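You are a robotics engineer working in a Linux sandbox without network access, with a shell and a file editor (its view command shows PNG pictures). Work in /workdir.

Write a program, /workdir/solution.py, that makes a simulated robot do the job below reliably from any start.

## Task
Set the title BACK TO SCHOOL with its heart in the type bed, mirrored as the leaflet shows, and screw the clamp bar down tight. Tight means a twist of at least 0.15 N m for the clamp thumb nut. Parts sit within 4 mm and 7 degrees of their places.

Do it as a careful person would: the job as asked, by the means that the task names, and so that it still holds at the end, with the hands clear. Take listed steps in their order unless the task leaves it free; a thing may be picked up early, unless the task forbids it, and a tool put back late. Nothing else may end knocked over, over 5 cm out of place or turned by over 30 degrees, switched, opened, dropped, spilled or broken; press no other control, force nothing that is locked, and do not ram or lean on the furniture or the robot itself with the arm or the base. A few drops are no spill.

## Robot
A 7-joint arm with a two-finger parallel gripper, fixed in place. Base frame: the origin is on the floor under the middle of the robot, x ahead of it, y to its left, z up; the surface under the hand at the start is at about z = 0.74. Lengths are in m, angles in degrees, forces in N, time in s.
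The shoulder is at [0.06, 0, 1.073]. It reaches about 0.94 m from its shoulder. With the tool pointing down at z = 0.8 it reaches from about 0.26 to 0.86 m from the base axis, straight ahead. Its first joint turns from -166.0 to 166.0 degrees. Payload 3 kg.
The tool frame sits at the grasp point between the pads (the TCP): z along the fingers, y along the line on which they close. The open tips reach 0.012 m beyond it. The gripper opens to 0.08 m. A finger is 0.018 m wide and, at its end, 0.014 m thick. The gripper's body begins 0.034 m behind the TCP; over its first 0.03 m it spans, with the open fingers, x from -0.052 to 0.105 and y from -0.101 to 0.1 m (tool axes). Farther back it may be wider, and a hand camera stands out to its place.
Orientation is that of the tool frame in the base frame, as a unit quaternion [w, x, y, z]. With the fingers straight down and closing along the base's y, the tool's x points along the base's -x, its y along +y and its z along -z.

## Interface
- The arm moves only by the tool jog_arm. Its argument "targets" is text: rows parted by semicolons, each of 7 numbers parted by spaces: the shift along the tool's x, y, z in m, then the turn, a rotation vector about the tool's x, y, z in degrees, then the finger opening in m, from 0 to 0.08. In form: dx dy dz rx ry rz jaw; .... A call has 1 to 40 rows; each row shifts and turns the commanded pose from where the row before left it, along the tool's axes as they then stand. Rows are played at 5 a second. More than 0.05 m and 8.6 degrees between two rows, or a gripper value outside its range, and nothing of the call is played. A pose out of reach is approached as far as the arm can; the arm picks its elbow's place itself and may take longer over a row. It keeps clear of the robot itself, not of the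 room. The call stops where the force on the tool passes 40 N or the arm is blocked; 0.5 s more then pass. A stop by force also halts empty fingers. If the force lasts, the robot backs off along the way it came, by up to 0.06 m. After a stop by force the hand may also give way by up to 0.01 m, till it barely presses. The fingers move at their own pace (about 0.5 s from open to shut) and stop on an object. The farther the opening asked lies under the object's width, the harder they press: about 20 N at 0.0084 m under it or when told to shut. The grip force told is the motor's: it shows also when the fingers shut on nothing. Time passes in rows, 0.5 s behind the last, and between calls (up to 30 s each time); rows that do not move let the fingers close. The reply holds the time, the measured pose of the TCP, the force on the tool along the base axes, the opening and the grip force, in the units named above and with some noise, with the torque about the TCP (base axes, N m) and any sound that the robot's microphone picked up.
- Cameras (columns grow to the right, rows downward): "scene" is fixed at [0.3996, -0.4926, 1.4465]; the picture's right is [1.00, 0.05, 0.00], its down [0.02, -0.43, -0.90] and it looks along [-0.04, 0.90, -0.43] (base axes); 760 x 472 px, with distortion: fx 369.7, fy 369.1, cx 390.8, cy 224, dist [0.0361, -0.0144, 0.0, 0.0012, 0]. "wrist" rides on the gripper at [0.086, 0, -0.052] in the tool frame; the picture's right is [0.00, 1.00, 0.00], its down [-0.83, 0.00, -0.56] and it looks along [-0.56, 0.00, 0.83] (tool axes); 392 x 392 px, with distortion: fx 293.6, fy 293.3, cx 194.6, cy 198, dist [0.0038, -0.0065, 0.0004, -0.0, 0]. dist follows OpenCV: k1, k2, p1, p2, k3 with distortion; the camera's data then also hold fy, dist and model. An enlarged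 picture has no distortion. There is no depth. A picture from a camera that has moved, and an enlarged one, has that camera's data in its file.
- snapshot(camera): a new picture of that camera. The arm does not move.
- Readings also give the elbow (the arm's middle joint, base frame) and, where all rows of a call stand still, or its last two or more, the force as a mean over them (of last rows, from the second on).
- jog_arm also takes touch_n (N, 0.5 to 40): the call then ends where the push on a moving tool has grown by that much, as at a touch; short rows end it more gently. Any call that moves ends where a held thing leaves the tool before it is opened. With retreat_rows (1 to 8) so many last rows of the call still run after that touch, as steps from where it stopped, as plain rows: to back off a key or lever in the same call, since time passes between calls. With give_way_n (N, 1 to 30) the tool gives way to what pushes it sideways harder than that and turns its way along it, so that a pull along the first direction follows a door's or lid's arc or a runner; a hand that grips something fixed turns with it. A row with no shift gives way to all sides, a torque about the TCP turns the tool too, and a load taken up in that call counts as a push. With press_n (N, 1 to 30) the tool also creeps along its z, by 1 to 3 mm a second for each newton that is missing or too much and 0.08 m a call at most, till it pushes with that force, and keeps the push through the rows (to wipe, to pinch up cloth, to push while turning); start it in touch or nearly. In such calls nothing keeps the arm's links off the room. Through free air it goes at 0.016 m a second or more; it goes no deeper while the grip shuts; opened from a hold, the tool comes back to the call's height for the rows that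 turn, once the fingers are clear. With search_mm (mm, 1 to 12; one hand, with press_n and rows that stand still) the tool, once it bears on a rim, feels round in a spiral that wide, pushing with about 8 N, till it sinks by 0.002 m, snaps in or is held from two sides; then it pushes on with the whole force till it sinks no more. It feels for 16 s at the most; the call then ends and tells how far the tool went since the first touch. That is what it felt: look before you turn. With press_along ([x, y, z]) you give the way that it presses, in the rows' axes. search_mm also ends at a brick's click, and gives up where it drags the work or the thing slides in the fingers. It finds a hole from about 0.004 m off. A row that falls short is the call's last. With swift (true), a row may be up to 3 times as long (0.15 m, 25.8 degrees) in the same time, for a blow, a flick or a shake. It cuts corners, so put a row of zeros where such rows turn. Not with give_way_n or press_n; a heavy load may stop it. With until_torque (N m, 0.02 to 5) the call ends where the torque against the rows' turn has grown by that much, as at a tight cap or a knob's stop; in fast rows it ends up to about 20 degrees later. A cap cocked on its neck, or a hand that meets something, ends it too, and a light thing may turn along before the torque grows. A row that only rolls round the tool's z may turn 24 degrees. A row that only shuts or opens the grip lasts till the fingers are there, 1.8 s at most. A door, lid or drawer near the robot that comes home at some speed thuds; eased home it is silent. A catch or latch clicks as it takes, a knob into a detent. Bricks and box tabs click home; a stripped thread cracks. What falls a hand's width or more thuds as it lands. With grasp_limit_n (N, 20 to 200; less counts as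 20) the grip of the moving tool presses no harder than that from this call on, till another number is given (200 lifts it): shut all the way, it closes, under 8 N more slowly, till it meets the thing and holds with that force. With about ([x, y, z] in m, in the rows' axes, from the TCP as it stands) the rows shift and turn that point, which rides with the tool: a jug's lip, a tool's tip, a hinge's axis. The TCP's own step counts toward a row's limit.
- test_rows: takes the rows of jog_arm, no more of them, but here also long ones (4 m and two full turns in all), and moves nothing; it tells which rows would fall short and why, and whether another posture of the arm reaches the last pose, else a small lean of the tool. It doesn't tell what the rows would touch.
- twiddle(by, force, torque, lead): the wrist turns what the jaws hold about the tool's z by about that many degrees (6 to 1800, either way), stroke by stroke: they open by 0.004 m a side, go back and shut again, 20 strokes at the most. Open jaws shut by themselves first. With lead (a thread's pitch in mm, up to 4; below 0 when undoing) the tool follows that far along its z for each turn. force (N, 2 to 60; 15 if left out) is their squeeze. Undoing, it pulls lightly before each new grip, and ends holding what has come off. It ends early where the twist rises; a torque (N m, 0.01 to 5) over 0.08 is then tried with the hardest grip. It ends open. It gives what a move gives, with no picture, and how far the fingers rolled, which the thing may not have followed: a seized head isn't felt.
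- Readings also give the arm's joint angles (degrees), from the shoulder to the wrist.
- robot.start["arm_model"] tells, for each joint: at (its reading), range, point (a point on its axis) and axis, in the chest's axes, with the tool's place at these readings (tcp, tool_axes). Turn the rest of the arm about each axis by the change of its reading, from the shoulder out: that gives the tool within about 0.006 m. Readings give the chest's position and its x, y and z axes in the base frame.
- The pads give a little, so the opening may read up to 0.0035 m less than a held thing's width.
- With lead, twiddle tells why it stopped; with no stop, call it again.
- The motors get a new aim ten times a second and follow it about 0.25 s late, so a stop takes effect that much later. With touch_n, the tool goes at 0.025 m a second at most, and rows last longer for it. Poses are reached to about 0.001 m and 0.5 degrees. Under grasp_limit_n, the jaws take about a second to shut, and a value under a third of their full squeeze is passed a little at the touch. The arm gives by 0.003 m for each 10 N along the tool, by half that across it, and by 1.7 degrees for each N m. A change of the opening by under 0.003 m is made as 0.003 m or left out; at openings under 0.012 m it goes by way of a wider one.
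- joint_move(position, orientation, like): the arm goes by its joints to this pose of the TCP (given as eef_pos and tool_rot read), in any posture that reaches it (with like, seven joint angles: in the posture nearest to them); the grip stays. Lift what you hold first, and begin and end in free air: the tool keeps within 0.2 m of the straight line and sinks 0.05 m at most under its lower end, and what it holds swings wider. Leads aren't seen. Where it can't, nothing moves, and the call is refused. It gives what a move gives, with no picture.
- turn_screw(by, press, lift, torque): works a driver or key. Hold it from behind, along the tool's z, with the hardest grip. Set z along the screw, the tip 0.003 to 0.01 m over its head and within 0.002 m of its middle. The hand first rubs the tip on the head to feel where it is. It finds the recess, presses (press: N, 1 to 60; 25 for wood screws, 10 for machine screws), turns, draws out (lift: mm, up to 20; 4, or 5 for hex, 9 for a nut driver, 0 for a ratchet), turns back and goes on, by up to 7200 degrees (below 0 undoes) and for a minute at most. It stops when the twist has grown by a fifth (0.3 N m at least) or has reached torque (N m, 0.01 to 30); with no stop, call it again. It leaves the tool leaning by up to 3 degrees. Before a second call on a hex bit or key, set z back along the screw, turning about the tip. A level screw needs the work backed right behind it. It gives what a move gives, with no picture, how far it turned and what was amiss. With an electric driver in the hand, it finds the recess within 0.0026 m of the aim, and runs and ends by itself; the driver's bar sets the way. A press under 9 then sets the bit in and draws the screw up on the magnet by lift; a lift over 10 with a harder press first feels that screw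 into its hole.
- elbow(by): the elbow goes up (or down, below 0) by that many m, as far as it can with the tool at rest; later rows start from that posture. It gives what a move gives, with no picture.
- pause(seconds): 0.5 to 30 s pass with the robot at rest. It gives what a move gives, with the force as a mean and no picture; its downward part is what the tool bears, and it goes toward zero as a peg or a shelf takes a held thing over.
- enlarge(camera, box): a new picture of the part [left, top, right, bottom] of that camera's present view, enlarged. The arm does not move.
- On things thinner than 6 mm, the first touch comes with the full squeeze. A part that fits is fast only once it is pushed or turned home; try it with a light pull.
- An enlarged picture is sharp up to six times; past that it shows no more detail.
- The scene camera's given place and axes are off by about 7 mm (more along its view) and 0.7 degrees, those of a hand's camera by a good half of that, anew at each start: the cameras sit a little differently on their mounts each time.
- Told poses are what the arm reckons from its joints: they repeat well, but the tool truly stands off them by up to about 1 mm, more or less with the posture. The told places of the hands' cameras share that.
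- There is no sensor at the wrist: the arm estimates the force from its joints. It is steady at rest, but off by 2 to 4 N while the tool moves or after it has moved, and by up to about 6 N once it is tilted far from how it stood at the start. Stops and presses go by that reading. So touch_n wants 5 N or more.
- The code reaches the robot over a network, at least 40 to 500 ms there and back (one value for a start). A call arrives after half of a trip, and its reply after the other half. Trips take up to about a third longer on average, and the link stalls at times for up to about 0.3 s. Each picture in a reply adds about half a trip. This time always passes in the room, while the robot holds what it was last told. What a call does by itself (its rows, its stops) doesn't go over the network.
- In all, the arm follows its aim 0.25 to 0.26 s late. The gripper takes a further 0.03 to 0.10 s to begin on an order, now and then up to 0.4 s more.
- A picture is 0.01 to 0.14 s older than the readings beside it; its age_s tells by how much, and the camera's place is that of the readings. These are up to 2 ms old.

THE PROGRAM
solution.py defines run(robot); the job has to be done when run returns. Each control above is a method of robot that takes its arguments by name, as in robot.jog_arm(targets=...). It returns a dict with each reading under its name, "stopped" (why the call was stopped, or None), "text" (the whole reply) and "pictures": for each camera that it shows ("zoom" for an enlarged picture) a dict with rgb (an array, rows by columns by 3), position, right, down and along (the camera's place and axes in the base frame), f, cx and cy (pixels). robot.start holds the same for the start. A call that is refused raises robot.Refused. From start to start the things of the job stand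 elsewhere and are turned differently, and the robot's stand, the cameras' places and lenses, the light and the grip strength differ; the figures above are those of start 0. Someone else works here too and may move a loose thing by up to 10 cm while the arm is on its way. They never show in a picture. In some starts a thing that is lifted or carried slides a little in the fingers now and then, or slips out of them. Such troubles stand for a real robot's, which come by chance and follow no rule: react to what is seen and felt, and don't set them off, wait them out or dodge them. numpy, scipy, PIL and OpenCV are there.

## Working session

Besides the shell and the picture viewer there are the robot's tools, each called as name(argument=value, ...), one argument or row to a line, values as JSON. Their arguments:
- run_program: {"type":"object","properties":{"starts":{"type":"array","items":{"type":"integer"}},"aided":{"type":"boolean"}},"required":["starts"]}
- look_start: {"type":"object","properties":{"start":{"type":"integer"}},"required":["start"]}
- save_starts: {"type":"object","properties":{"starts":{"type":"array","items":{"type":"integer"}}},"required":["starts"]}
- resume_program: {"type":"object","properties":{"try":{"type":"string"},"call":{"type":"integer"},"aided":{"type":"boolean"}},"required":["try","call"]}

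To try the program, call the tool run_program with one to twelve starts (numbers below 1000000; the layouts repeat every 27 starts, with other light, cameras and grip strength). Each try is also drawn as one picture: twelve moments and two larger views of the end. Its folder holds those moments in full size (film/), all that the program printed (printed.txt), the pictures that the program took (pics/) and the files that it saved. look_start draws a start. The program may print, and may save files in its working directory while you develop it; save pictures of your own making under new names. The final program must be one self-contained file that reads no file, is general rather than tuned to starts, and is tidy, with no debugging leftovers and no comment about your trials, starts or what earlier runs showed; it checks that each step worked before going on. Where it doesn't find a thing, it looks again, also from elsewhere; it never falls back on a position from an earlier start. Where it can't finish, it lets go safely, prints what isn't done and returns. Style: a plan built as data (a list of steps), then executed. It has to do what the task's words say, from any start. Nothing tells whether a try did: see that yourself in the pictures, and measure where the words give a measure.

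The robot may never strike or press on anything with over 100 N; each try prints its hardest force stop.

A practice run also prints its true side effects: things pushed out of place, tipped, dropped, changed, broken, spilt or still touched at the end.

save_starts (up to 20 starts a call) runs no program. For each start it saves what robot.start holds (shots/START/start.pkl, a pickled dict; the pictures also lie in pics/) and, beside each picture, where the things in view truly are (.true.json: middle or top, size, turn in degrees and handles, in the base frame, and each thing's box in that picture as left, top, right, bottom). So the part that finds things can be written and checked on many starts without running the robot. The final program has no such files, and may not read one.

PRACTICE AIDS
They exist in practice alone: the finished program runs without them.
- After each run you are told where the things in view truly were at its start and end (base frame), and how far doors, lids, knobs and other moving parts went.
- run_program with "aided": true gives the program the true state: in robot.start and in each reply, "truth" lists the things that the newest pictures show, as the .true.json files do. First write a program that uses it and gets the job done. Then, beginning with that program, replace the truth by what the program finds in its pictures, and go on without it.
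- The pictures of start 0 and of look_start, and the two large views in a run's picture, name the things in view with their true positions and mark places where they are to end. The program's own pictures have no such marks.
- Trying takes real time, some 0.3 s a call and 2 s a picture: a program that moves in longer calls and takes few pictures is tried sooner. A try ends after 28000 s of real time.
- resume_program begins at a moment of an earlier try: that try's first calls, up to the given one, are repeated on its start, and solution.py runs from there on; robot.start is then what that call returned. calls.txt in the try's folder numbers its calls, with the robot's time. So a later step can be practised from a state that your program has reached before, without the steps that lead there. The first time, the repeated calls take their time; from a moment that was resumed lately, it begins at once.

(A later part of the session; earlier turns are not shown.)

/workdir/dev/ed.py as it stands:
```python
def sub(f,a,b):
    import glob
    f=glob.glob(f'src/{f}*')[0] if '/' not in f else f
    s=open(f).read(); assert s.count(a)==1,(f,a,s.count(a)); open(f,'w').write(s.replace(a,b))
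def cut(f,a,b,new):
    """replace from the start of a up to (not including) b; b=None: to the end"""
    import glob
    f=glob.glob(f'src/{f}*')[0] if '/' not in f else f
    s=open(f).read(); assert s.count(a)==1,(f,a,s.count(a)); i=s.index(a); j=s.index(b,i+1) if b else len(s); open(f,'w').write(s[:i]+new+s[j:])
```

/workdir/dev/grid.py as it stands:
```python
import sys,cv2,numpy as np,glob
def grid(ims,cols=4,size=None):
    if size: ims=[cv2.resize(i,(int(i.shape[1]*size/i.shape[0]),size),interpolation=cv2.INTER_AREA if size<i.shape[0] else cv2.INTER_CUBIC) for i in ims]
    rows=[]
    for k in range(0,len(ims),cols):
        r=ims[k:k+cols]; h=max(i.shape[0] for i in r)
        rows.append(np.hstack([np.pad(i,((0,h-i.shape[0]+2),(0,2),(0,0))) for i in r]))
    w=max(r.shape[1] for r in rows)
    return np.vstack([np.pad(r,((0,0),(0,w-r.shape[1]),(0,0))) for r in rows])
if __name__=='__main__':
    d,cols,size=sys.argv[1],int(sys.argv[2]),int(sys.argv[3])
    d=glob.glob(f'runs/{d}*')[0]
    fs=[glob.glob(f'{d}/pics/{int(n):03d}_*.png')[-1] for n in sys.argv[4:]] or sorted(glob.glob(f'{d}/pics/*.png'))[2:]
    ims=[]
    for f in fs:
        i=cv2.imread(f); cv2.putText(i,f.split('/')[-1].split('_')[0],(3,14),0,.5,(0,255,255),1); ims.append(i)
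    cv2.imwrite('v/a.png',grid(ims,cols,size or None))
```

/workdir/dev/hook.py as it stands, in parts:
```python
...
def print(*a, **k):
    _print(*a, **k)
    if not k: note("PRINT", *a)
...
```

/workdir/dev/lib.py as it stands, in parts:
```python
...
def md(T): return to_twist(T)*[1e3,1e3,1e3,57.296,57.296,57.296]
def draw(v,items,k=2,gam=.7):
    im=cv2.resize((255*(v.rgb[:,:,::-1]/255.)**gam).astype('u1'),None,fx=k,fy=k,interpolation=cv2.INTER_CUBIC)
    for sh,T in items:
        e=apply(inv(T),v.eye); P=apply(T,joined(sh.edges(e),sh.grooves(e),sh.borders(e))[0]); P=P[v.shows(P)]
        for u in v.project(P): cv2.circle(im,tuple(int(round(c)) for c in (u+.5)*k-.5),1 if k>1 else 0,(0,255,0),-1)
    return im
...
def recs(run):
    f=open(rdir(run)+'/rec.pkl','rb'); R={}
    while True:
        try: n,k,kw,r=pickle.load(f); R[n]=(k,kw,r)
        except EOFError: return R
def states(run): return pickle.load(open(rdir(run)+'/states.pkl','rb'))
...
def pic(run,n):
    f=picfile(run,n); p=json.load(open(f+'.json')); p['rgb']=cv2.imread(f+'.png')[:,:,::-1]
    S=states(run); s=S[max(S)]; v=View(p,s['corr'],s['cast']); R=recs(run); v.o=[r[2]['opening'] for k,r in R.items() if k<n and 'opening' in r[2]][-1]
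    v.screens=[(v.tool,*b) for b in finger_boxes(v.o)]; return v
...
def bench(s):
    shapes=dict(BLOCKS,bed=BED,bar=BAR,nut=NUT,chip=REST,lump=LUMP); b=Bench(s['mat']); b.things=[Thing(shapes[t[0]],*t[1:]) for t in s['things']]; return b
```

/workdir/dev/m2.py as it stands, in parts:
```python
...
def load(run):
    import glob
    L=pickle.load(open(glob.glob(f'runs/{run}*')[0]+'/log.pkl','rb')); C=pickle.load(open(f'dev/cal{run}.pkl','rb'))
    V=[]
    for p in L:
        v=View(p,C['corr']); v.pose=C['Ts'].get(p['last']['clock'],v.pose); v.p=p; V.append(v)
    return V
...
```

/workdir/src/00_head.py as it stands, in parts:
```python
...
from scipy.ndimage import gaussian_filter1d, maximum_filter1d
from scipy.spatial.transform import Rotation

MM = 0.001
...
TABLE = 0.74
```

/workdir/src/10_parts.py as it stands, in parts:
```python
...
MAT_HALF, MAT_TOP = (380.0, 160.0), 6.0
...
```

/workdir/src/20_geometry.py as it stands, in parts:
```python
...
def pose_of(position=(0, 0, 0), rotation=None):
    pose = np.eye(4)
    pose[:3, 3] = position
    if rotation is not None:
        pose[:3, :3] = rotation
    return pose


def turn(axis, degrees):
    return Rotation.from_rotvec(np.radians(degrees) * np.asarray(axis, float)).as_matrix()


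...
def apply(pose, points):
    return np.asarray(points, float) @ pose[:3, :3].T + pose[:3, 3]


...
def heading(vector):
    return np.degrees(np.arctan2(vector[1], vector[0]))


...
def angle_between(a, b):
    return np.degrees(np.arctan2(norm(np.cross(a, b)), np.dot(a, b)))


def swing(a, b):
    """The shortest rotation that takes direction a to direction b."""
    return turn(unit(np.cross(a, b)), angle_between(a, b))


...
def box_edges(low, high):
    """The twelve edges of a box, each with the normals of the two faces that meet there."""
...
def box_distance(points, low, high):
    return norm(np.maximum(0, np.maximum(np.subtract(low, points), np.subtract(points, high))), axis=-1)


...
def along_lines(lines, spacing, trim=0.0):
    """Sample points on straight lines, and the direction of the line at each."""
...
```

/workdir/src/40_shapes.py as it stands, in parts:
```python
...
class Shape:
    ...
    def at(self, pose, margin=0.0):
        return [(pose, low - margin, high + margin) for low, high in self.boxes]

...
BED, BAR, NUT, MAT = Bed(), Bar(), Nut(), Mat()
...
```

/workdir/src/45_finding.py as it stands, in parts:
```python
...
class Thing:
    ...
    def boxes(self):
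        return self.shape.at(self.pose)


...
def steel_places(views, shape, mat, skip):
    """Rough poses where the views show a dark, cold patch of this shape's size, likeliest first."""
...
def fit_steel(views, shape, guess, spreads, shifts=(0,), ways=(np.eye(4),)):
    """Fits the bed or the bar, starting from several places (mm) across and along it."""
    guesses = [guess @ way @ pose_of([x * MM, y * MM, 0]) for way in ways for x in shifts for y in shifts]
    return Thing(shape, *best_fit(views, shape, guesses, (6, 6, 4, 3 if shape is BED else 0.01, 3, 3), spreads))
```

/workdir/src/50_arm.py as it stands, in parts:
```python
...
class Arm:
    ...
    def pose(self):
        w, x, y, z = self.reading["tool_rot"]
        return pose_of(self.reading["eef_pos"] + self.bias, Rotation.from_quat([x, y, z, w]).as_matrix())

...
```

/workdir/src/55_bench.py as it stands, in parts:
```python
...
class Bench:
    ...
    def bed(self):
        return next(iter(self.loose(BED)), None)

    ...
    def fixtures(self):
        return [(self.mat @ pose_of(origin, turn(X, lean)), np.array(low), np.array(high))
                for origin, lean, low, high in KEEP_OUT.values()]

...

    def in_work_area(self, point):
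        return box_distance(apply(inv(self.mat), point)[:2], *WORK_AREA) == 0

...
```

View /workdir/v/a.png

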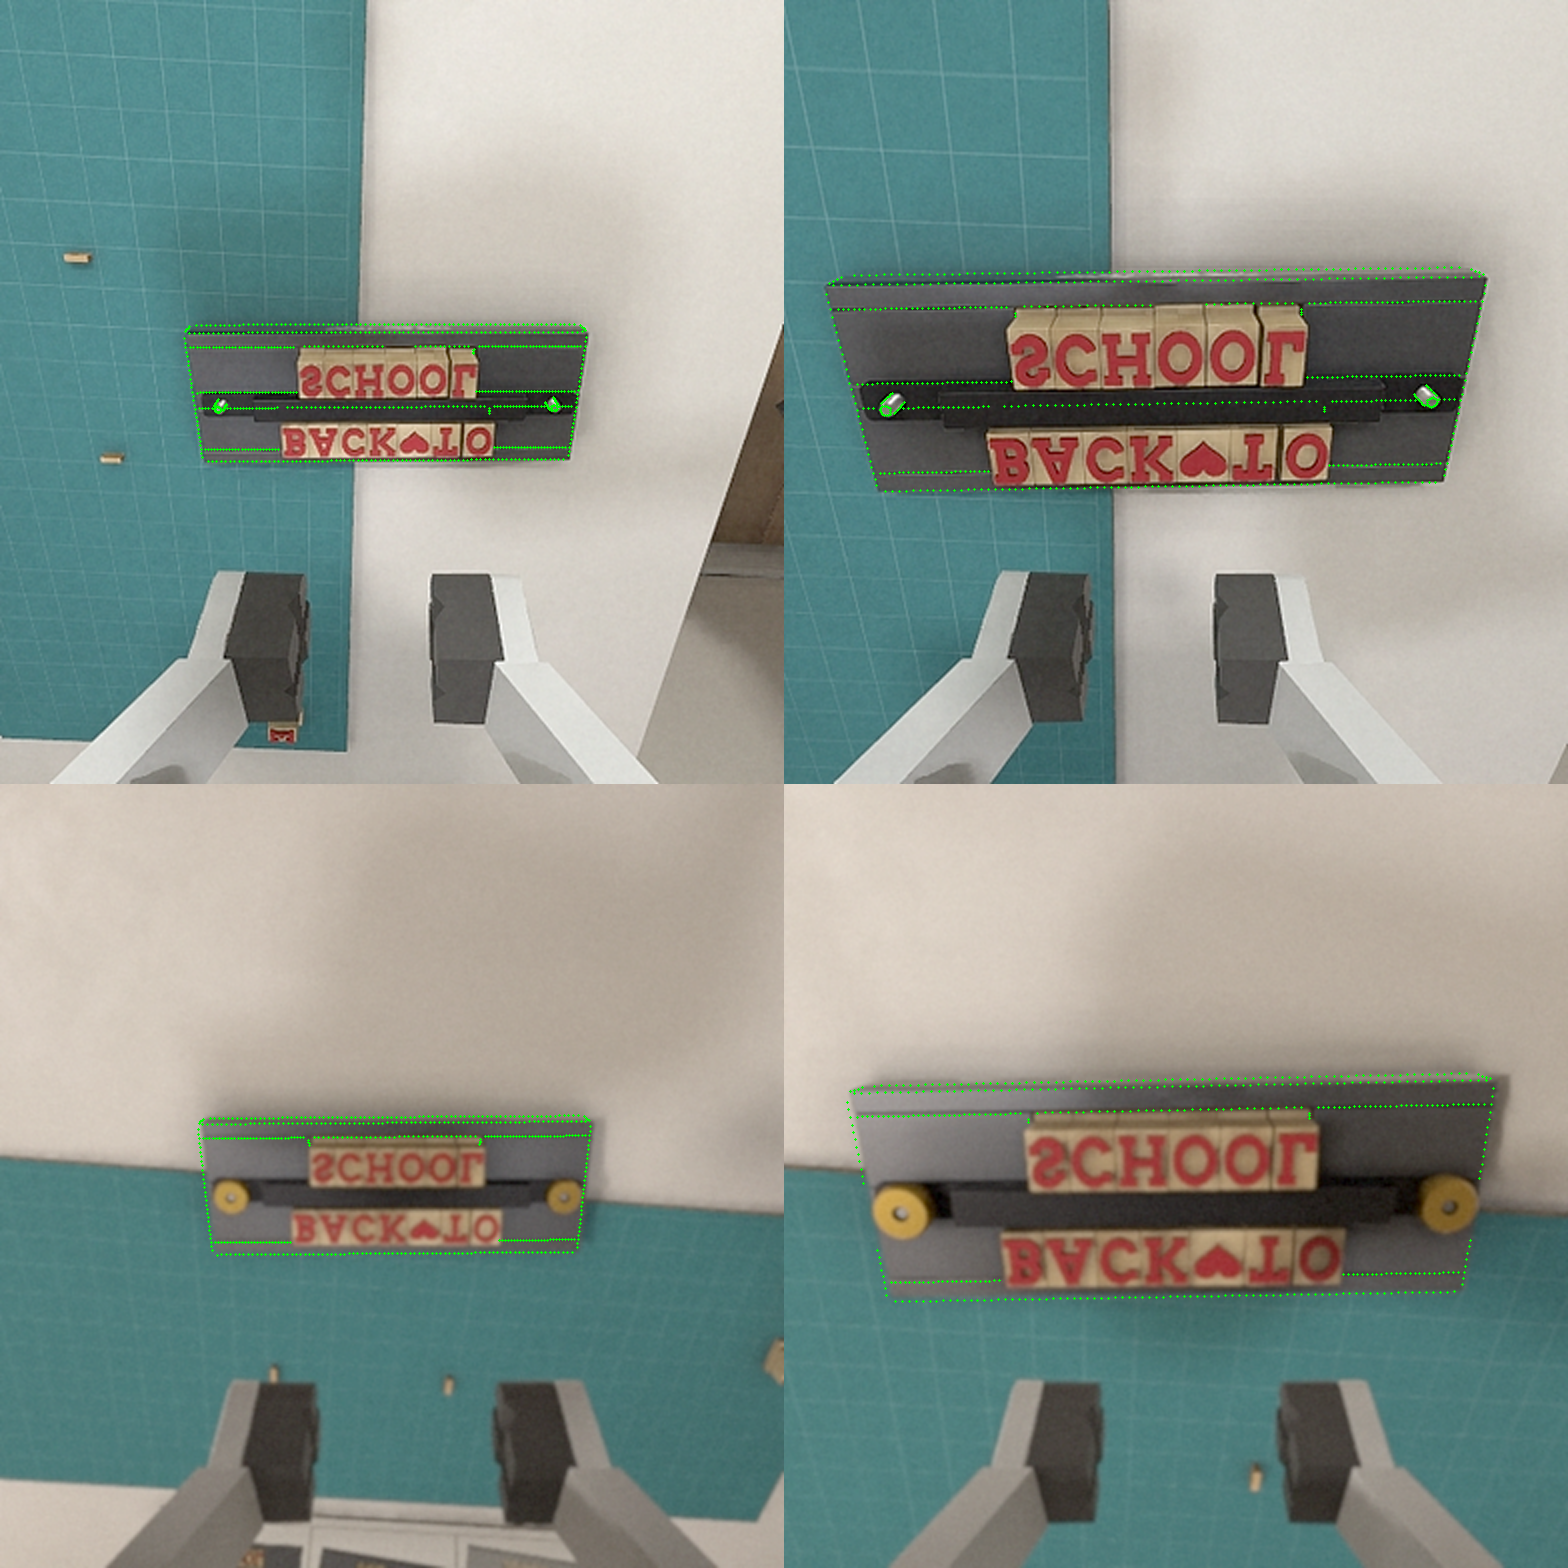

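```bash
cd /workdir && cat > /tmp/e.py <<'E'
exec(open('dev/ed.py').read())
sub('00',"from scipy.spatial.transform","from scipy.optimize import linprog\nfrom scipy.spatial.transform")
sub('55','''    def in_work_area(self, point):''','''    def laid_flat(self, shape, pose):
        """The pose in which a flat thing comes to lie there: on the mat, on the table or across the mat's edge."""
        level = pose_of([*pose[:2, 3], TABLE], turn(Z, heading(pose[:3, 0])))
        rim, _ = along_lines([ends for ends, a, b in box_edges(*shape.boxes[0]) if (a + b)[2] < 0], MM)
        on_mat = box_distance(apply(inv(self.mat) @ level, rim)[:, :2], *MAT.boxes[0, :, :2]) == 0
        slope_x, slope_y, rise = linprog(Z, -(rim + Z), -MAT_TOP * MM * on_mat, bounds=(None, None)).x
        return level @ pose_of(rise * Z, swing(Z, np.array([-slope_x, -slope_y, 1])))

    def in_work_area(self, point):''')
E
python3 /tmp/e.py; cat > dev/t21.py <<'E'
from lib import *
for d in sorted(glob.glob('runs/024*')):
    run=d[5:]; S=states(run); b=bench(S[4]); R=recs(run)
    tr=[t for k,r in R.items() if 'truth' in r[2] for t in r[2]['truth'] if 'bed' in t['name']][0]
    L=b.laid_flat(BED,b.bed.pose); b2=bench(S[max(k for k in S if k<=17)])
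    print(run,tr['centre'],tr['tilt'],'laid',apply(L,BED.middle)*1000,'%.1f'%angle_between(L[:3,2],Z),'meas-laid',md(inv(L)@b.bed.pose),md(inv(L)@b2.bed.pose),'in mat',apply(inv(b.mat),L[:3,3])[:2]*1000)
for s in range(27):
    t=json.load(open(glob.glob(f'shots/{s}/**/*scene*.true.json',recursive=True)[0]))
    t=t if isinstance(t,list) else t.get('things',t)
    print(s,[(x['name'][:9],x['centre'],x.get('yaw'),x.get('tilt'),x.get('foot_top_z')) for x in t if 'bed' in x['name'] or 'bar' in x['name']])
E
python3 dev/t21.py
```

```text
024_start109 [0.442, 0.513, 0.761] 0 laid [441.9 513.5 761. ] 0.0 meas-laid [ 0.   0.  -0.4 -0.  -0.   0. ] [ 1.69 -0.97 -1.13  0.01 -0.04 -0.3 ] in mat [  1.14 -84.81]
024_start111 [0.401, 0.417, 0.758] 2 laid [400.87 416.61 760.08] 2.3 meas-laid [-0.06  0.   -1.38 -0.17  0.87  0.  ] [ 1.31 -0.34 -1.06 -0.41  0.51  0.16] in mat [  -8.18 -182.26]
024_start113 [0.326, 0.404, 0.758] 2 laid [323.93 403.48 759.68] 2.1 meas-laid [ 0.1   0.   -2.57  0.92 -0.62  0.01] [ 0.1   1.33 -2.46  0.57 -0.7   0.21] in mat [ -16.16 -194.23]
024_start115 [0.477, 0.477, 0.761] 0 laid [476.48 477.58 761.  ] 0.0 meas-laid [ 0.    0.   -0.61  0.   -0.   -0.  ] [ 1.28  0.61 -0.82  0.    0.2   0.13] in mat [  1.2  -84.32]
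024_start116 [0.513, 0.442, 0.761] 0 laid [512.09 443.48 761.  ] 0.0 meas-laid [ 0.    0.    0.28 -0.   -0.   -0.  ] [1.23 0.15 0.22 0.05 0.19 0.06] in mat [  1.81 -84.32]
024_start117 [0.558, 0.418, 0.761] 0 laid [557.64 418.4  761.  ] 0.0 meas-laid [ 0.   -0.   -0.47  0.    0.    0.  ] [ 0.82  0.55 -0.6   0.22  0.14 -0.03] in mat [ 50.34 -69.1 ]
024_start119 [0.538, 0.441, 0.761] 0 laid [537.93 440.93 761.  ] 0.0 meas-laid [-0.    0.   -0.23 -0.   -0.    0.  ] [ 1.44  0.28 -0.18  0.1   0.04  0.22] in mat [ 20.26 -67.12]
024_start126 [0.451, 0.424, 0.759] 1 laid [451.1  424.22 761.  ] 0.0 meas-laid [ 0.    0.   -1.12  0.72  1.42 -0.01] [-0.05 -0.58 -1.46  1.01  1.06 -0.05] in mat [  20.8 -140.5]
024_start128 [0.442, 0.442, 0.761] 0 laid [441.21 442.29 761.  ] 0.0 meas-laid [ 0.  0. -0. -0. -0. -0.] [ 1.71  0.32 -0.   -0.47  0.04  0.09] in mat [  1.75 -84.4 ]
024_start129 [0.341, 0.43, 0.759] 5 laid [342.05 431.1  760.78] 5.6 meas-laid [-0.02 -0.14 -1.4  -0.02  0.44 -0.01] [ 1.27 -0.34 -2.15 -0.06  0.38 -0.16] in mat [ -11.78 -161.09]
024_start130 [0.625, -0.1, 0.761] 0 laid [ 626.47 -100.9   761.  ] 0.0 meas-laid [ 0.    0.   -0.11 -0.    0.   -0.  ] [ 0.73 -0.04  0.41 -0.21 -0.38  0.17] in mat [ -0.27 -85.22]
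024_start134 [0.442, 0.513, 0.761] 0 laid [439.7  513.89 761.  ] 0.0 meas-laid [-0.    0.   -0.12  0.   -0.   -0.  ] [ 1.01 -0.23 -1.27 -0.01  0.34 -0.59] in mat [  2.35 -83.39]
0 [('steel typ', [0.53, 0.512, 0.761], 141.0, 0, [0.746, 0.776]), ('black cla', [0.678, 0.588, 0.752], 136.0, 0, [0.746, 0.759])]
1 [('steel typ', [0.442, 0.513, 0.761], -45.0, 0, [0.746, 0.776]), ('black cla', [0.509, 0.58, 0.759], -45.0, 0, [0.753, 0.766])]
2 [('steel typ', [0.575, 0.05, 0.761], -90.0, 0, [0.746, 0.776]), ('black cla', [0.67, 0.05, 0.759], -90.0, 0, [0.753, 0.766])]
3 [('steel typ', [0.401, 0.417, 0.758], 47.0, 2, [0.74, 0.777]), ('black cla', [0.562, 0.582, 0.752], -33.0, 0, [0.746, 0.759])]
4 [('steel typ', [0.453, 0.297, 0.759], 2.0, 2, [0.74, 0.778]), ('black cla', [0.58, 0.438, 0.759], -45.0, 0, [0.753, 0.766])]
5 [('steel typ', [0.326, 0.404, 0.758], -135.0, 2, [0.74, 0.777]), ('black cla', [0.482, 0.537, 0.759], -45.0, 0, [0.753, 0.766])]
6 [('steel typ', [0.513, -0.086, 0.759], 20.0, 1, [0.741, 0.777]), ('black cla', [0.67, -0.05, 0.759], -90.0, 0, [0.753, 0.766])]
7 [('steel typ', [0.477, 0.477, 0.761], -45.0, 0, [0.746, 0.776]), ('black cla', [0.544, 0.544, 0.759], -45.0, 0, [0.753, 0.766])]
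8 [('steel typ', [0.513, 0.442, 0.761], -45.0, 0, [0.746, 0.776]), ('black cla', [0.58, 0.509, 0.759], -45.0, 0, [0.753, 0.766])]
9 [('steel typ', [0.558, 0.418, 0.761], -35.0, 0, [0.746, 0.776]), ('black cla', [0.673, 0.549, 0.752], -44.0, 0, [0.746, 0.759])]
10 [('steel typ', [0.505, 0.304, 0.759], 82.0, 1, [0.741, 0.778]), ('black cla', [0.544, 0.474, 0.759], -45.0, 0, [0.753, 0.766])]
11 [('steel typ', [0.538, 0.441, 0.761], -42.0, 0, [0.746, 0.776]), ('black cla', [0.747, 0.498, 0.752], 149.0, 0, [0.746, 0.759])]
12 [('steel typ', [0.503, -0.08, 0.759], -1.0, 1, [0.742, 0.776]), ('black cla', [0.67, -0.1, 0.759], -90.0, 0, [0.753, 0.766])]
13 [('steel typ', [0.513, 0.371, 0.761], -45.0, 0, [0.746, 0.776]), ('black cla', [0.58, 0.438, 0.759], -45.0, 0, [0.753, 0.766])]
14 [('steel typ', [0.407, 0.477, 0.761], -45.0, 0, [0.746, 0.776]), ('black cla', [0.665, 0.489, 0.752], 127.0, 0, [0.746, 0.759])]
15 [('steel typ', [0.499, 0.414, 0.759], 46.0, 2, [0.74, 0.778]), ('black cla', [0.58, 0.58, 0.759], -45.0, 0, [0.753, 0.766])]
16 [('steel typ', [0.443, 0.344, 0.759], -99.0, 2, [0.74, 0.778]), ('black cla', [0.544, 0.474, 0.759], -45.0, 0, [0.753, 0.766])]
17 [('steel typ', [0.575, -0.05, 0.761], -90.0, 0, [0.746, 0.776]), ('black cla', [0.689, -0.083, 0.756], 104.0, 2, [0.746, 0.767])]
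18 [('steel typ', [0.451, 0.424, 0.759], -96.0, 1, [0.741, 0.778]), ('black cla', [0.465, 0.736, 0.752], -61.0, 0, [0.746, 0.759])]
19 [('steel typ', [0.625, 0.05, 0.761], -90.0, 0, [0.746, 0.776]), ('black cla', [0.794, -0.063, 0.752], 84.0, 0, [0.746, 0.759])]
20 [('steel typ', [0.442, 0.442, 0.761], -45.0, 0, [0.746, 0.776]), ('black cla', [0.509, 0.509, 0.759], -45.0, 0, [0.753, 0.766])]
21 [('steel typ', [0.341, 0.43, 0.759], -39.0, 5, [0.739, 0.779]), ('black cla', [0.624, 0.407, 0.752], 134.0, 0, [0.746, 0.759])]
22 [('steel typ', [0.625, -0.1, 0.761], -90.0, 0, [0.746, 0.776]), ('black cla', [0.753, -0.106, 0.752], -82.0, 0, [0.746, 0.759])]
23 [('steel typ', [0.575, -0.15, 0.761], -90.0, 0, [0.746, 0.776]), ('black cla', [0.753, 0.015, 0.752], 95.0, 0, [0.746, 0.759])]
24 [('steel typ', [0.663, 0.263, 0.761], 75.0, 0, [0.746, 0.776]), ('black cla', [0.855, 0.32, 0.752], 87.0, 0, [0.746, 0.759])]
25 [('steel typ', [0.301, -0.513, 0.761], -135.0, 0, [0.746, 0.776]), ('black cla', [0.368, -0.58, 0.759], -135.0, 0, [0.753, 0.766])]
26 [('steel typ', [0.442, 0.513, 0.761], -45.0, 0, [0.746, 0.776]), ('black cla', [0.672, 0.528, 0.752], -47.0, 0, [0.746, 0.759])]
```

```bash
cd /workdir && cat > dev/t22.py <<'E'
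from lib import *
ims=[]
for run,c,st in (('024_start111',214,9),('024_start113',236,9)):
    S=states(run); b=bench(S[st]); v=pic(run,c)
    skip=b.fixtures()+BED.at(b.bed.pose,3*MM)
    g=list(steel_places([v],BAR,b.mat,skip)); f=[fit_steel([v],BAR,x,(4,2.5,1.5,1,1),(-4,0,4)) for x in g]
    print([(x.match,apply(inv(b.mat),x.middle)) for x in f])
    ims.append(draw(v,[(BAR,x.pose) for x in f],2))
cv2.imwrite('v/a.png',np.hstack(ims))
E
python3 dev/t22.py; sed -n 105,135p runs/024_start111/notes.txt | cut -c1-180; sed -n 48,60p runs/024_start111/notes.txt | cut -c1-180
```

```text
[(0.695079139099757, array([ 0.03, -0.44,  0.01]))]
[]
#187 lower 0.7 [ 0.44 -0.27  0.37  0.01  0.12  0.11] [-0.3, 0.5, 2.3]
#188 slide [ 0.97 -0.52  0.27  0.1   0.33  0.12] [-2.2, -1.8, 1.0]
#192 placed T [ 0.42 -0.53  0.1  -0.97  0.77  0.82] 0.8475
#192 ===== 10 set O in the long pocket robot 284s real 499s
#193 grasp True [-1.3  0.  20. ] [-0.  0. -1.] 0.036 0.5522
#196 examine O@[384.8 543.  759.2] yaw 80.0 tilt 1.4 m 0.89 [-0.19 -0.34 -2.37  0.32 -1.38 -0.19]
#197 grasp True [-1.3 -0.  20. ] [-0.02  0.01 -1.  ] 0.036 0.5483
#200 shut 0.0233 0.024 26 [ 0.66  0.   -0.17 -0.2   0.05 -0.13]
#204 bed [ 0.83  0.65 -0.07  0.09  0.03  0.  ] 0.8147
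#205 in hand [ 0.32 -0.15 -1.29 -0.24  0.06  0.22] 0.5999 0.0233
#206 settle 0 [ 0.06 -0.07  0.29  0.27 -0.09  0.01] 0.7813
#207 lower 0.7 [-0.06 -0.04  0.91 -0.27 -0.09 -0.01] [1.3, 0.7, 1.8]
#211 placed O [-2.36  0.59  0.29  0.44 -1.77 -0.72] 0.8725
#211 ===== 11 set S in the short pocket robot 310s real 523s
#214 steel bar [0.7, 0.69] bar@[245.  209.3 749.2] yaw -42.4 tilt 6.0 m 0.70
#218 identify O@[208.2 643.9 759.8] yaw 94.8 tilt 0.7 m 0.90
#219 identify N@[275.  743.9 757.8] yaw -45.3 tilt 1.1 m 0.85
#220 identify C@[246.  546.4 751.5] yaw -20.3 tilt 0.4 m 0.87
#230 identify H@[775.7 223.6 755.5] yaw 81.7 tilt 13.6 m 0.89
#231 identify S@[730.7 512.7 758.8] yaw -164.7 tilt 1.5 m 0.86
#232 identify nut@[642.2 608.4 753.7] yaw 89.9 tilt 0.3 m 0.90
#236 identify O@[537.7 412.3 759.4] yaw -52.6 tilt 1.8 m 0.91
#237 identify L@[406.  623.8 759.2] yaw 70.0 tilt 0.8 m 0.90
#238 identify nut@[754.2 461.8 751.1] yaw 149.8 tilt 1.2 m 0.91
#242 identify E@[230.  696.3 760.9] yaw -44.7 tilt 0.7 m 0.90
#242 steel bed [0.81, 0.44, 0.62, 0.81] bed@[400.5 418.9 758.1] yaw 47.5 tilt 2.3 m 0.81
#242 steel bar [0.75, 0.75, 0.56, 0.56, 0.51, 0.51] bar@[560.5 584.3 751.1] yaw 147.0 tilt 0.3 m 0.75
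#243 grasp False [ 1.8   0.   20.86] [-0.34 -0.   -0.94] 0.036 0.7074
#246 examine S@[732.  511.4 758.8] yaw -165.2 tilt 1.9 m 0.85 [-1.33  1.87  0.   -0.21  1.86 -0.5 ]
#247 grasp False [ 1.54 -0.   20.91] [-0.34  0.   -0.94] 0.036 0.7074
#250 shut 0.0233 0.024 26.2 [-0.27  0.35 -0.19 -0.13  0.22 -0.03]
#88 slide [ 0.76  0.09  0.98 -0.12 -0.03 -0.02] [0.5, -1.6, 0.5]
#92 placed A [-0.12  0.2   0.19  0.03 -1.5   0.06] 0.8616
#92 ===== 6 set C in the long pocket robot 140s real 350s
#93 grasp True [-2.05 -0.   20.  ] [ 0.  0. -1.] 0.036 0.4386
#96 examine C@[276.2 464.5 752.7] yaw -35.8 tilt 0.6 m 0.87 [ 2.65 -0.47  1.15  0.04 -0.63 -0.04]
#97 grasp True [-2.05 -0.   20.  ] [ 0.  0. -1.] 0.036 0.4374
#100 shut 0 0.024 21.1 [ 0.58 -0.01  0.04  0.14  0.07 -0.03]
#102 PRINT set C in the long pocket: the fingers did not shut on the C
#103 grasp False [ 0.  -0.  19.5] [ 0.  0. -1.] 0.0295 0.4372
#105 gone C@[276.3 464.4 752.7] yaw -35.8 tilt 0.0 m 0.86
#106 grasp True [-2.05  0.   20.  ] [-0.  0. -1.] 0.036 0.6294
#109 examine C@[547.7 512.  758.7] yaw -107.4 tilt 1.4 m 0.88 [ 0.99  1.25  1.08 -0.5   1.25 -0.24]
#110 grasp True [-2.05  0.   20.  ] [-0.02  0.01 -1.  ] 0.036 0.6257
```

View /workdir/v/a.png

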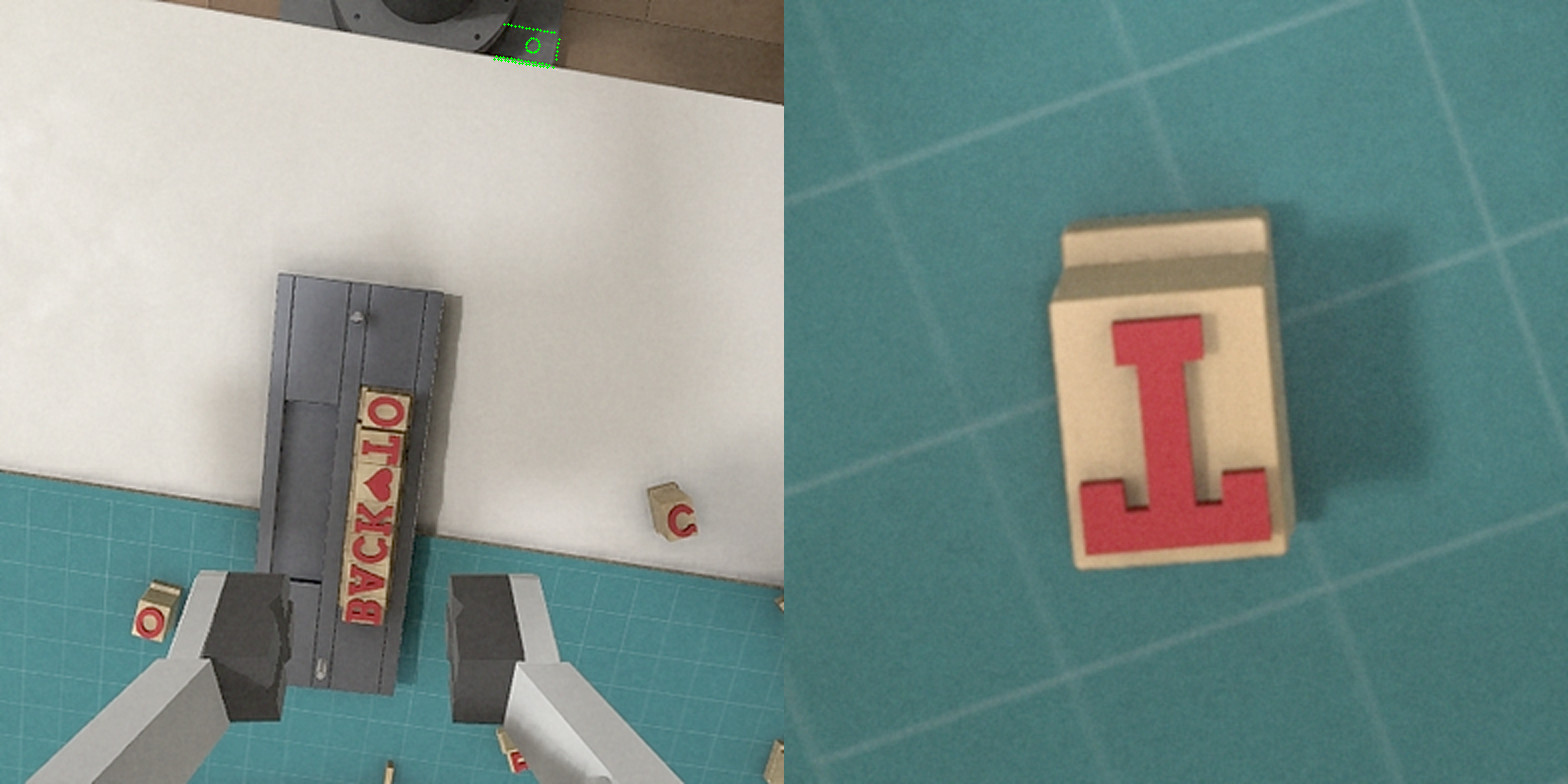

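```bash
cd /workdir; echo 119; awk '/===== 18/{f=1} f' runs/024_start119/notes.txt | head -24 | cut -c1-190; echo 126; grep -n "H@" runs/024_start126/notes.txt | head -3; awk '/===== 13/{f=1} f' runs/024_start126/notes.txt | head -40 | cut -c1-190
```

```text
119
#426 ===== 18 lay the clamp bar on robot 705s real 950s
#427 grasp False [-5.92 -1.98 19.03] [-0.42  0.16 -0.9 ] 0.02968 0.7149
#429 examine bar@[742.1 499.5 762.3] yaw -30.3 tilt 3.6 m 0.89 [-3.76 -0.78  9.81  0.    3.56  0.32]
#430 grasp False [-2.2  -0.82 11.57] [ 0.49 -0.16 -0.86] 0.0215 0.7152
#434 shut 0.0155 0.016 27.2 [ 0.19  1.   -1.31 -0.08 -0.1   0.28]
#435 PRINT lay the clamp bar on: there is no free spot for the bar
#436 PRINT empty the hand: there is no free spot for the bar
#437 grasp False [ 2.2   0.82 11.57] [ 0.49 -0.16 -0.86] 0.0215 0.7152
#439 examine bar@[740.6 496.3 754.2] yaw -30.3 tilt 3.6 m 0.00 [-3.63 -4.   -5.99  0.   -0.    0.  ]
#442 steel bar [0.81, 0.81, 0.54, 0.54, 0.53, 0.53] bar@[729.2 514.  751.9] yaw -33.7 tilt 0.6 m 0.81
#443 grasp False [23.11  1.81 17.95] [-0.26  0.16 -0.95] 0.02968 0.7159
#445 examine bar@[732.1 511.4 757.3] yaw -34.1 tilt 1.6 m 0.71 [ 4.1  -0.52  4.84  0.   -1.64 -0.42]
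#446 grasp False [ 0.51 -1.31 14.93] [-0.34  0.16 -0.93] 0.03263 0.7157
#449 shut 0.0155 0.016 26.5 [-0.32  0.1  -1.07  0.4   0.02  0.06]
#451 set down [719.93 340.37 762.15] [-0.3   0.   -0.95]
#453 stopped: stopped in row 12: the force on the tool changed by as much as was asked; the commanded pose now lies on the row's line, as far along as the tool got
#453 down [-1.48 -0.12 -2.08 -0.04 -0.01 -0.13] stopped in row 12: the force on the tool changed by as much as was asked; the commanded pose now lies on the row's line, as far along as the t
#457 grasp True [22. -0. 18.] [ 0. -0. -1.] 0.028 0.6412
#459 examine bar@[715.6 338.4 759.9] yaw 32.7 tilt 3.9 m 0.88 [-5.54  0.8   7.47  0.    3.93  0.23]
#460 grasp True [22.  0. 18.] [ 0.07  0.   -1.  ] 0.028 0.6482
#463 shut 0 0.016 18.8 [-0.47  0.48  0.1   0.07 -0.09  0.14]
#465 PRINT lay the clamp bar on: the fingers did not shut on the bar
#466 grasp True [22.  0. 18.] [ 0.07  0.   -1.  ] 0.028 0.6482
#468 examine bar@[713.6 337.6 763. ] yaw 32.7 tilt 4.5 m 0.86 [-1.66  0.37  2.15 -0.    0.58 -0.01]
126
13:#28 identify H@[680.  298.8 758.2] yaw 77.4 tilt 0.7 m 0.88
150:#266 examine H@[681.2 298.3 757.9] yaw 77.0 tilt 0.8 m 0.89 [-0.23 -1.29 -0.26 -0.34 -0.72 -0.36]
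157:#281 examine H@[683.8 290.8 758. ] yaw 77.0 tilt 0.8 m 0.88 [-0.39 -0.18  0.52 -0.29 -0.74  0.08]
#262 ===== 13 set H in the short pocket robot 479s real 692s
#263 grasp False [ 0.  -0.  19.5] [ 0. -0. -1.] 0.036 0.6086
#266 examine H@[681.2 298.3 757.9] yaw 77.0 tilt 0.8 m 0.89 [-0.23 -1.29 -0.26 -0.34 -0.72 -0.36]
#267 grasp False [ 0.  -0.  19.5] [ 0. -0. -1.] 0.036 0.6095
#270 shut 0.0234 0.024 25.2 [0.49 0.17 0.59 0.18 0.14 0.1 ]
#272 set down [684.2  290.45 764.9 ] [ 0.  0. -1.]
#274 stopped: stopped in row 12: the force on the tool changed by as much as was asked; the commanded pose now lies on the row's line, as far along as the tool got
#274 down [-0.26  0.58 -0.51  0.02  0.02  0.  ] stopped in row 12: the force on the tool changed by as much as was asked; the commanded pose now lies on the row's line, as far along as the t
#278 grasp False [-0.   0.  20.5] [ 0. -0. -1.] 0.036 0.6087
#281 examine H@[683.8 290.8 758. ] yaw 77.0 tilt 0.8 m 0.88 [-0.39 -0.18  0.52 -0.29 -0.74  0.08]
#282 grasp False [ 0.   0.  20.5] [ 0. -0. -1.] 0.036 0.6085
#285 shut 0.0234 0.024 24.8 [-0.08 -0.55  0.56  0.02  0.16  0.08]
#287 set down [684.33 291.01 765.94] [ 0.  0. -1.]
#289 stopped: stopped in row 12: the force on the tool changed by as much as was asked; the commanded pose now lies on the row's line, as far along as the tool got
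#289 down [ 0.26 -0.49 -0.42  0.02 -0.    0.  ] stopped in row 12: the force on the tool changed by as much as was asked; the commanded pose now lies on the row's line, as far along as the t
#293 grasp False [ 0.  -0.  19.5] [ 0. -0. -1.] 0.036 0.6093
#296 examine H@[684.5 290.8 757.9] yaw 77.0 tilt 0.8 m 0.89 [ 0.32  0.2   0.38 -0.32 -0.69  0.05]
#297 grasp False [ 0.  0. 20.] [ 0. -0. -1.] 0.036 0.6092
#300 shut 0.0234 0.024 25.2 [-0.18  0.34 -0.13 -0.2  -0.3   0.05]
#302 set down [684.36 291.1  766.13] [-0.01  0.   -1.  ]
#304 stopped: stopped in row 12: the force on the tool changed by as much as was asked; the commanded pose now lies on the row's line, as far along as the tool got
#304 down [-0.21  0.3  -0.58  0.29 -0.06 -0.  ] stopped in row 12: the force on the tool changed by as much as was asked; the commanded pose now lies on the row's line, as far along as the t
#308 grasp False [-0.  0. 21.] [ 0. -0. -1.] 0.036 0.6088
#311 examine H@[684.4 291.1 757.8] yaw 76.9 tilt 0.8 m 0.89 [ 0.15 -0.33  0.31 -0.33 -0.71  0.  ]
#312 grasp False [ 0.   0.  19.5] [ 0. -0. -1.] 0.036 0.6094
#315 shut 0.0234 0.024 24.6 [-0.47  0.05 -0.15 -0.09 -0.07  0.  ]
#317 set down [684.42 291.39 765.65] [-0.  0. -1.]
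#318 stopped: stopped in row 3: the held thing left the tool; the commanded pose is now the measured one
#318 PRINT set H in the short pocket: the arm was stopped (stopped in row 3: the held thing left the tool; the commanded pose is now the measured one)
#324 identify H@[685.8 292.5 759.4] yaw 74.7 tilt 1.0 m 0.87
#324 steel bar [] None
#325 grasp False [-0.  -0.  19.5] [ 0. -0. -1.] 0.032 0.6107
#328 examine H@[686.3 292.5 758.2] yaw 74.8 tilt 0.8 m 0.88 [ 0.36 -0.63 -1.19 -0.68 -0.48  0.01]
#329 grasp False [-0.   0.  19.5] [ 0. -0. -1.] 0.032 0.6116
#332 shut 0.0193 0.02 25.5 [ 0.16  0.74 -0.58 -0.02 -0.11  0.04]
#334 set down [684.16 290.97 766.07] [-0.  0. -1.]
#336 stopped: stopped in row 13: the force on the tool changed by as much as was asked; the commanded pose now lies on the row's line, as far along as the tool got
#336 down [-0.09  0.26 -0.89 -0.02  0.    0.  ] stopped in row 13: the force on the tool changed by as much as was asked; the commanded pose now lies on the row's line, as far along as the t
#340 grasp False [ 0.   0.  19.5] [ 0. -0. -1.] 0.032 0.6094
#343 examine H@[684.4 290.9 758.5] yaw 74.8 tilt 0.9 m 0.87 [-0.13 -0.1   0.97 -0.76 -0.53  0.05]
```

```bash
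cd /workdir && sed -n 5,23p runs/024_start111/notes.txt | cut -c1-120; for s in 109 115 116 117 128 130 134 113 119 129; do echo == $s; grep -E "PRINT|stopped: |short:" runs/024_start$s/notes.txt | grep -v -E "touch|torque|inspect|bar does not|no room or reach|did not shut on the bar" | cut -c1-170 | head -12; done
```

```text
#11 ===== 2 find the parts robot 12s real 17s
#15 identify E@[229.3 698.3 758.1] yaw -44.9 tilt 1.6 m 0.89
#16 identify O@[208.6 644.6 759.1] yaw 94.7 tilt 0.5 m 0.89
#17 identify C@[274.9 466.2 750.5] yaw -35.7 tilt 0.2 m 0.86
#18 identify N@[275.3 744.1 758.5] yaw -45.4 tilt 1.4 m 0.89
#22 identify K@[277.9 579.  759.7] yaw 132.0 tilt 0.9 m 0.90
#26 identify heart@[584.8 244.6 755. ] yaw -82.8 tilt 11.9 m 0.87
#30 identify H@[776.2 224.1 754.1] yaw 81.7 tilt 13.2 m 0.88
#31 identify T@[740.6 177.7 750.6] yaw 142.8 tilt 0.3 m 0.86
#32 identify A@[763.8 372.7 759.2] yaw 140.3 tilt 1.1 m 0.87
#33 identify nut@[754.7 461.5 752.3] yaw -150.0 tilt 0.6 m 0.91
#37 identify O@[384.7 543.5 761.6] yaw 80.2 tilt 0.9 m 0.85
#38 identify B@[487.1 546.9 759.9] yaw 62.6 tilt 0.5 m 0.88
#39 identify O@[537.3 412.7 759. ] yaw -52.4 tilt 0.4 m 0.89
#40 identify L@[406.7 622.9 760.3] yaw 70.0 tilt 0.9 m 0.89
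#41 identify C@[546.8 513.5 757.6] yaw -107.1 tilt 0.7 m 0.88
#42 identify nut@[643.  610.1 751.3] yaw -120.0 tilt 0.3 m 0.92
#45 steel bed [0.82, 0.74, 0.64, 0.67, 0.63, 0.64] bed@[400.8 418.8 758.8] yaw 47.5 tilt 2.9 m 0.82
#45 steel bar [0.78, 0.78, 0.55, 0.55, 0.52, 0.53] bar@[560.9 583.4 752.8] yaw -32.9 tilt 0.1 m 0.78
== 109
#64 stopped: stopped in row 13: the force on the tool changed by as much as was asked; the commanded pose now lies on the row's line, as far along as the tool got
#191 stopped: stopped in row 13: the force on the tool changed by as much as was asked; the commanded pose now lies on the row's line, as far along as the tool got
#207 stopped: stopped in row 13: the force on the tool changed by as much as was asked; the commanded pose now lies on the row's line, as far along as the tool got
#294 stopped: stopped in row 13: the force on the tool changed by as much as was asked; the commanded pose now lies on the row's line, as far along as the tool got
#392 stopped: stopped in row 13: the force on the tool changed by as much as was asked; the commanded pose now lies on the row's line, as far along as the tool got
#474 stopped: stopped in row 8: the force on the tool changed by as much as was asked; the commanded pose now lies on the row's line, as far along as the tool got
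#538 stopped: stopped in row 7: the force on the tool changed by as much as was asked; the commanded pose now lies on the row's line, as far along as the tool got
#598 PRINT The title is set and clamped.
== 115
#176 stopped: stopped in row 6: the force on the tool changed by as much as was asked; the commanded pose now lies on the row's line, as far along as the tool got
#218 stopped: stopped in row 13: the force on the tool changed by as much as was asked; the commanded pose now lies on the row's line, as far along as the tool got
#276 stopped: stopped in row 10: the force on the tool changed by as much as was asked; the commanded pose now lies on the row's line, as far along as the tool got
#291 stopped: stopped in row 14: the force on the tool changed by as much as was asked; the commanded pose now lies on the row's line, as far along as the tool got
#331 stopped: stopped in row 5: the force on the tool changed by as much as was asked; the commanded pose now lies on the row's line, as far along as the tool got
#335 stopped: stopped in row 6: the force on the tool changed by as much as was asked; the commanded pose now lies on the row's line, as far along as the tool got
#342 stopped: stopped in row 6: the force on the tool changed by as much as was asked; the commanded pose now lies on the row's line, as far along as the tool got
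#370 stopped: stopped in row 7: the force on the tool changed by as much as was asked; the commanded pose now lies on the row's line, as far along as the tool got
#378 stopped: stopped in row 6: the force on the tool changed by as much as was asked; the commanded pose now lies on the row's line, as far along as the tool got
#386 stopped: stopped in row 5: the force on the tool changed by as much as was asked; the commanded pose now lies on the row's line, as far along as the tool got
#407 stopped: stopped in row 14: the force on the tool changed by as much as was asked; the commanded pose now lies on the row's line, as far along as the tool got
#488 stopped: stopped in row 9: the force on the tool changed by as much as was asked; the commanded pose now lies on the row's line, as far along as the tool got
== 116
#91 stopped: stopped in row 14: the force on the tool changed by as much as was asked; the commanded pose now lies on the row's line, as far along as the tool got
#238 stopped: stopped in row 13: the force on the tool changed by as much as was asked; the commanded pose now lies on the row's line, as far along as the tool got
#279 stopped: stopped in row 7: the force on the tool changed by as much as was asked; the commanded pose now lies on the row's line, as far along as the tool got
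#351 stopped: stopped in row 5: the force on the tool changed by as much as was asked; the commanded pose now lies on the row's line, as far along as the tool got
#441 stopped: stopped in row 7: the force on the tool changed by as much as was asked; the commanded pose now lies on the row's line, as far along as the tool got
#499 stopped: stopped in row 14: the force on the tool changed by as much as was asked; the commanded pose now lies on the row's line, as far along as the tool got
#520 stopped: stopped in row 7: the force on the tool changed by as much as was asked; the commanded pose now lies on the row's line, as far along as the tool got
#580 PRINT The title is set and clamped.
== 117
#249 stopped: stopped in row 14: the force on the tool changed by as much as was asked; the commanded pose now lies on the row's line, as far along as the tool got
#315 stopped: stopped in row 6: the force on the tool changed by as much as was asked; the commanded pose now lies on the row's line, as far along as the tool got
#342 stopped: stopped in row 6: the force on the tool changed by as much as was asked; the commanded pose now lies on the row's line, as far along as the tool got
#347 stopped: stopped in row 5: the force on the tool changed by as much as was asked; the commanded pose now lies on the row's line, as far along as the tool got
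#352 stopped: stopped in row 5: the force on the tool changed by as much as was asked; the commanded pose now lies on the row's line, as far along as the tool got
#374 stopped: stopped in row 13: the force on the tool changed by as much as was asked; the commanded pose now lies on the row's line, as far along as the tool got
#419 stopped: stopped in row 11: the force on the tool changed by as much as was asked; the commanded pose now lies on the row's line, as far along as the tool got
#464 stopped: stopped in row 7: the force on the tool changed by as much as was asked; the commanded pose now lies on the row's line, as far along as the tool got
#526 stopped: stopped in row 7: the force on the tool changed by as much as was asked; the commanded pose now lies on the row's line, as far along as the tool got
#586 PRINT The title is set and clamped.
== 128
#104 stopped: stopped in row 13: the force on the tool changed by as much as was asked; the commanded pose now lies on the row's line, as far along as the tool got
#165 stopped: stopped in row 6: the force on the tool changed by as much as was asked; the commanded pose now lies on the row's line, as far along as the tool got
#172 stopped: stopped in row 6: the force on the tool changed by as much as was asked; the commanded pose now lies on the row's line, as far along as the tool got
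#179 stopped: stopped in row 5: the force on the tool changed by as much as was asked; the commanded pose now lies on the row's line, as far along as the tool got
#237 stopped: stopped in row 12: the force on the tool changed by as much as was asked; the commanded pose now lies on the row's line, as far along as the tool got
#405 stopped: stopped in row 13: the force on the tool changed by as much as was asked; the commanded pose now lies on the row's line, as far along as the tool got
#484 stopped: stopped in row 7: the force on the tool changed by as much as was asked; the commanded pose now lies on the row's line, as far along as the tool got
#542 stopped: stopped in row 13: the force on the tool changed by as much as was asked; the commanded pose now lies on the row's line, as far along as the tool got
#561 stopped: stopped in row 8: the force on the tool changed by as much as was asked; the commanded pose now lies on the row's line, as far along as the tool got
#621 PRINT The title is set and clamped.
== 130
#151 stopped: stopped in row 7: the force on the tool changed by as much as was asked; the commanded pose now lies on the row's line, as far along as the tool got
#341 stopped: stopped in row 5: the force on the tool changed by as much as was asked; the commanded pose now lies on the row's line, as far along as the tool got
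#362 stopped: stopped in row 13: the force on the tool changed by as much as was asked; the commanded pose now lies on the row's line, as far along as the tool got
#385 stopped: stopped in row 2: the force on the tool passed its limit at 40 N (the readings are from after the stop); the commanded pose is now the measured one
#471 stopped: stopped in row 8: the force on the tool changed by as much as was asked; the commanded pose now lies on the row's line, as far along as the tool got
#553 stopped: stopped in row 7: the force on the tool changed by as much as was asked; the commanded pose now lies on the row's line, as far along as the tool got
#613 PRINT The title is set and clamped.
== 134
#64 stopped: stopped in row 13: the force on the tool changed by as much as was asked; the commanded pose now lies on the row's line, as far along as the tool got
#142 stopped: stopped in row 13: the force on the tool changed by as much as was asked; the commanded pose now lies on the row's line, as far along as the tool got
#353 stopped: stopped in row 14: the force on the tool changed by as much as was asked; the commanded pose now lies on the row's line, as far along as the tool got
#391 stopped: stopped in row 9: the force on the tool changed by as much as was asked; the commanded pose now lies on the row's line, as far along as the tool got
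#392 PRINT lay the clamp bar on: the fingers met something on their way in
#404 stopped: stopped in row 9: the force on the tool changed by as much as was asked; the commanded pose now lies on the row's line, as far along as the tool got
#409 stopped: stopped in row 12: the force on the tool changed by as much as was asked; the commanded pose now lies on the row's line, as far along as the tool got
#460 stopped: stopped in row 7: the force on the tool changed by as much as was asked; the commanded pose now lies on the row's line, as far along as the tool got
#523 stopped: stopped in row 7: the force on the tool changed by as much as was asked; the commanded pose now lies on the row's line, as far along as the tool got
#583 PRINT The title is set and clamped.
== 113
#64 stopped: stopped in row 14: the force on the tool changed by as much as was asked; the commanded pose now lies on the row's line, as far along as the tool got
#128 stopped: stopped in row 5: the force on the tool changed by as much as was asked; the commanded pose now lies on the row's line, as far along as the tool got
#201 stopped: stopped in row 14: the force on the tool changed by as much as was asked; the commanded pose now lies on the row's line, as far along as the tool got
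#217 stopped: stopped in row 14: the force on the tool changed by as much as was asked; the commanded pose now lies on the row's line, as far along as the tool got
#231 stopped: stopped in row 7: the held thing left the tool; the commanded pose is now the measured one
#231 PRINT set T in the long pocket: the arm was stopped (stopped in row 7: the held thing left the tool; the commanded pose is now the measured one)
#378 stopped: stopped in row 11: the force on the tool changed by as much as was asked; the commanded pose now lies on the row's line, as far along as the tool got
== 119
#64 stopped: stopped in row 12: the force on the tool changed by as much as was asked; the commanded pose now lies on the row's line, as far along as the tool got
#79 stopped: stopped in row 5: the held thing left the tool; the commanded pose is now the measured one
#79 PRINT set B in the long pocket: the arm was stopped (stopped in row 5: the held thing left the tool; the commanded pose is now the measured one)
#119 stopped: stopped in row 14: the force on the tool changed by as much as was asked; the commanded pose now lies on the row's line, as far along as the tool got
#358 stopped: stopped in row 13: the force on the tool changed by as much as was asked; the commanded pose now lies on the row's line, as far along as the tool got
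#394 stopped: stopped in row 14: the force on the tool changed by as much as was asked; the commanded pose now lies on the row's line, as far along as the tool got
#435 PRINT lay the clamp bar on: there is no free spot for the bar
#436 PRINT empty the hand: there is no free spot for the bar
#453 stopped: stopped in row 12: the force on the tool changed by as much as was asked; the commanded pose now lies on the row's line, as far along as the tool got
== 129
#67 stopped: stopped in row 5: the force on the tool changed by as much as was asked; the commanded pose now lies on the row's line, as far along as the tool got
#330 stopped: stopped in row 7: the force on the tool changed by as much as was asked; the commanded pose now lies on the row's line, as far along as the tool got
#375 stopped: stopped in row 15: the force on the tool changed by as much as was asked; the commanded pose now lies on the row's line, as far along as the tool got
#405 stopped: stopped in row 6: the force on the tool changed by as much as was asked; the commanded pose now lies on the row's line, as far along as the tool got
#469 stopped: stopped in row 8: the force on the tool changed by as much as was asked; the commanded pose now lies on the row's line, as far along as the tool got
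```

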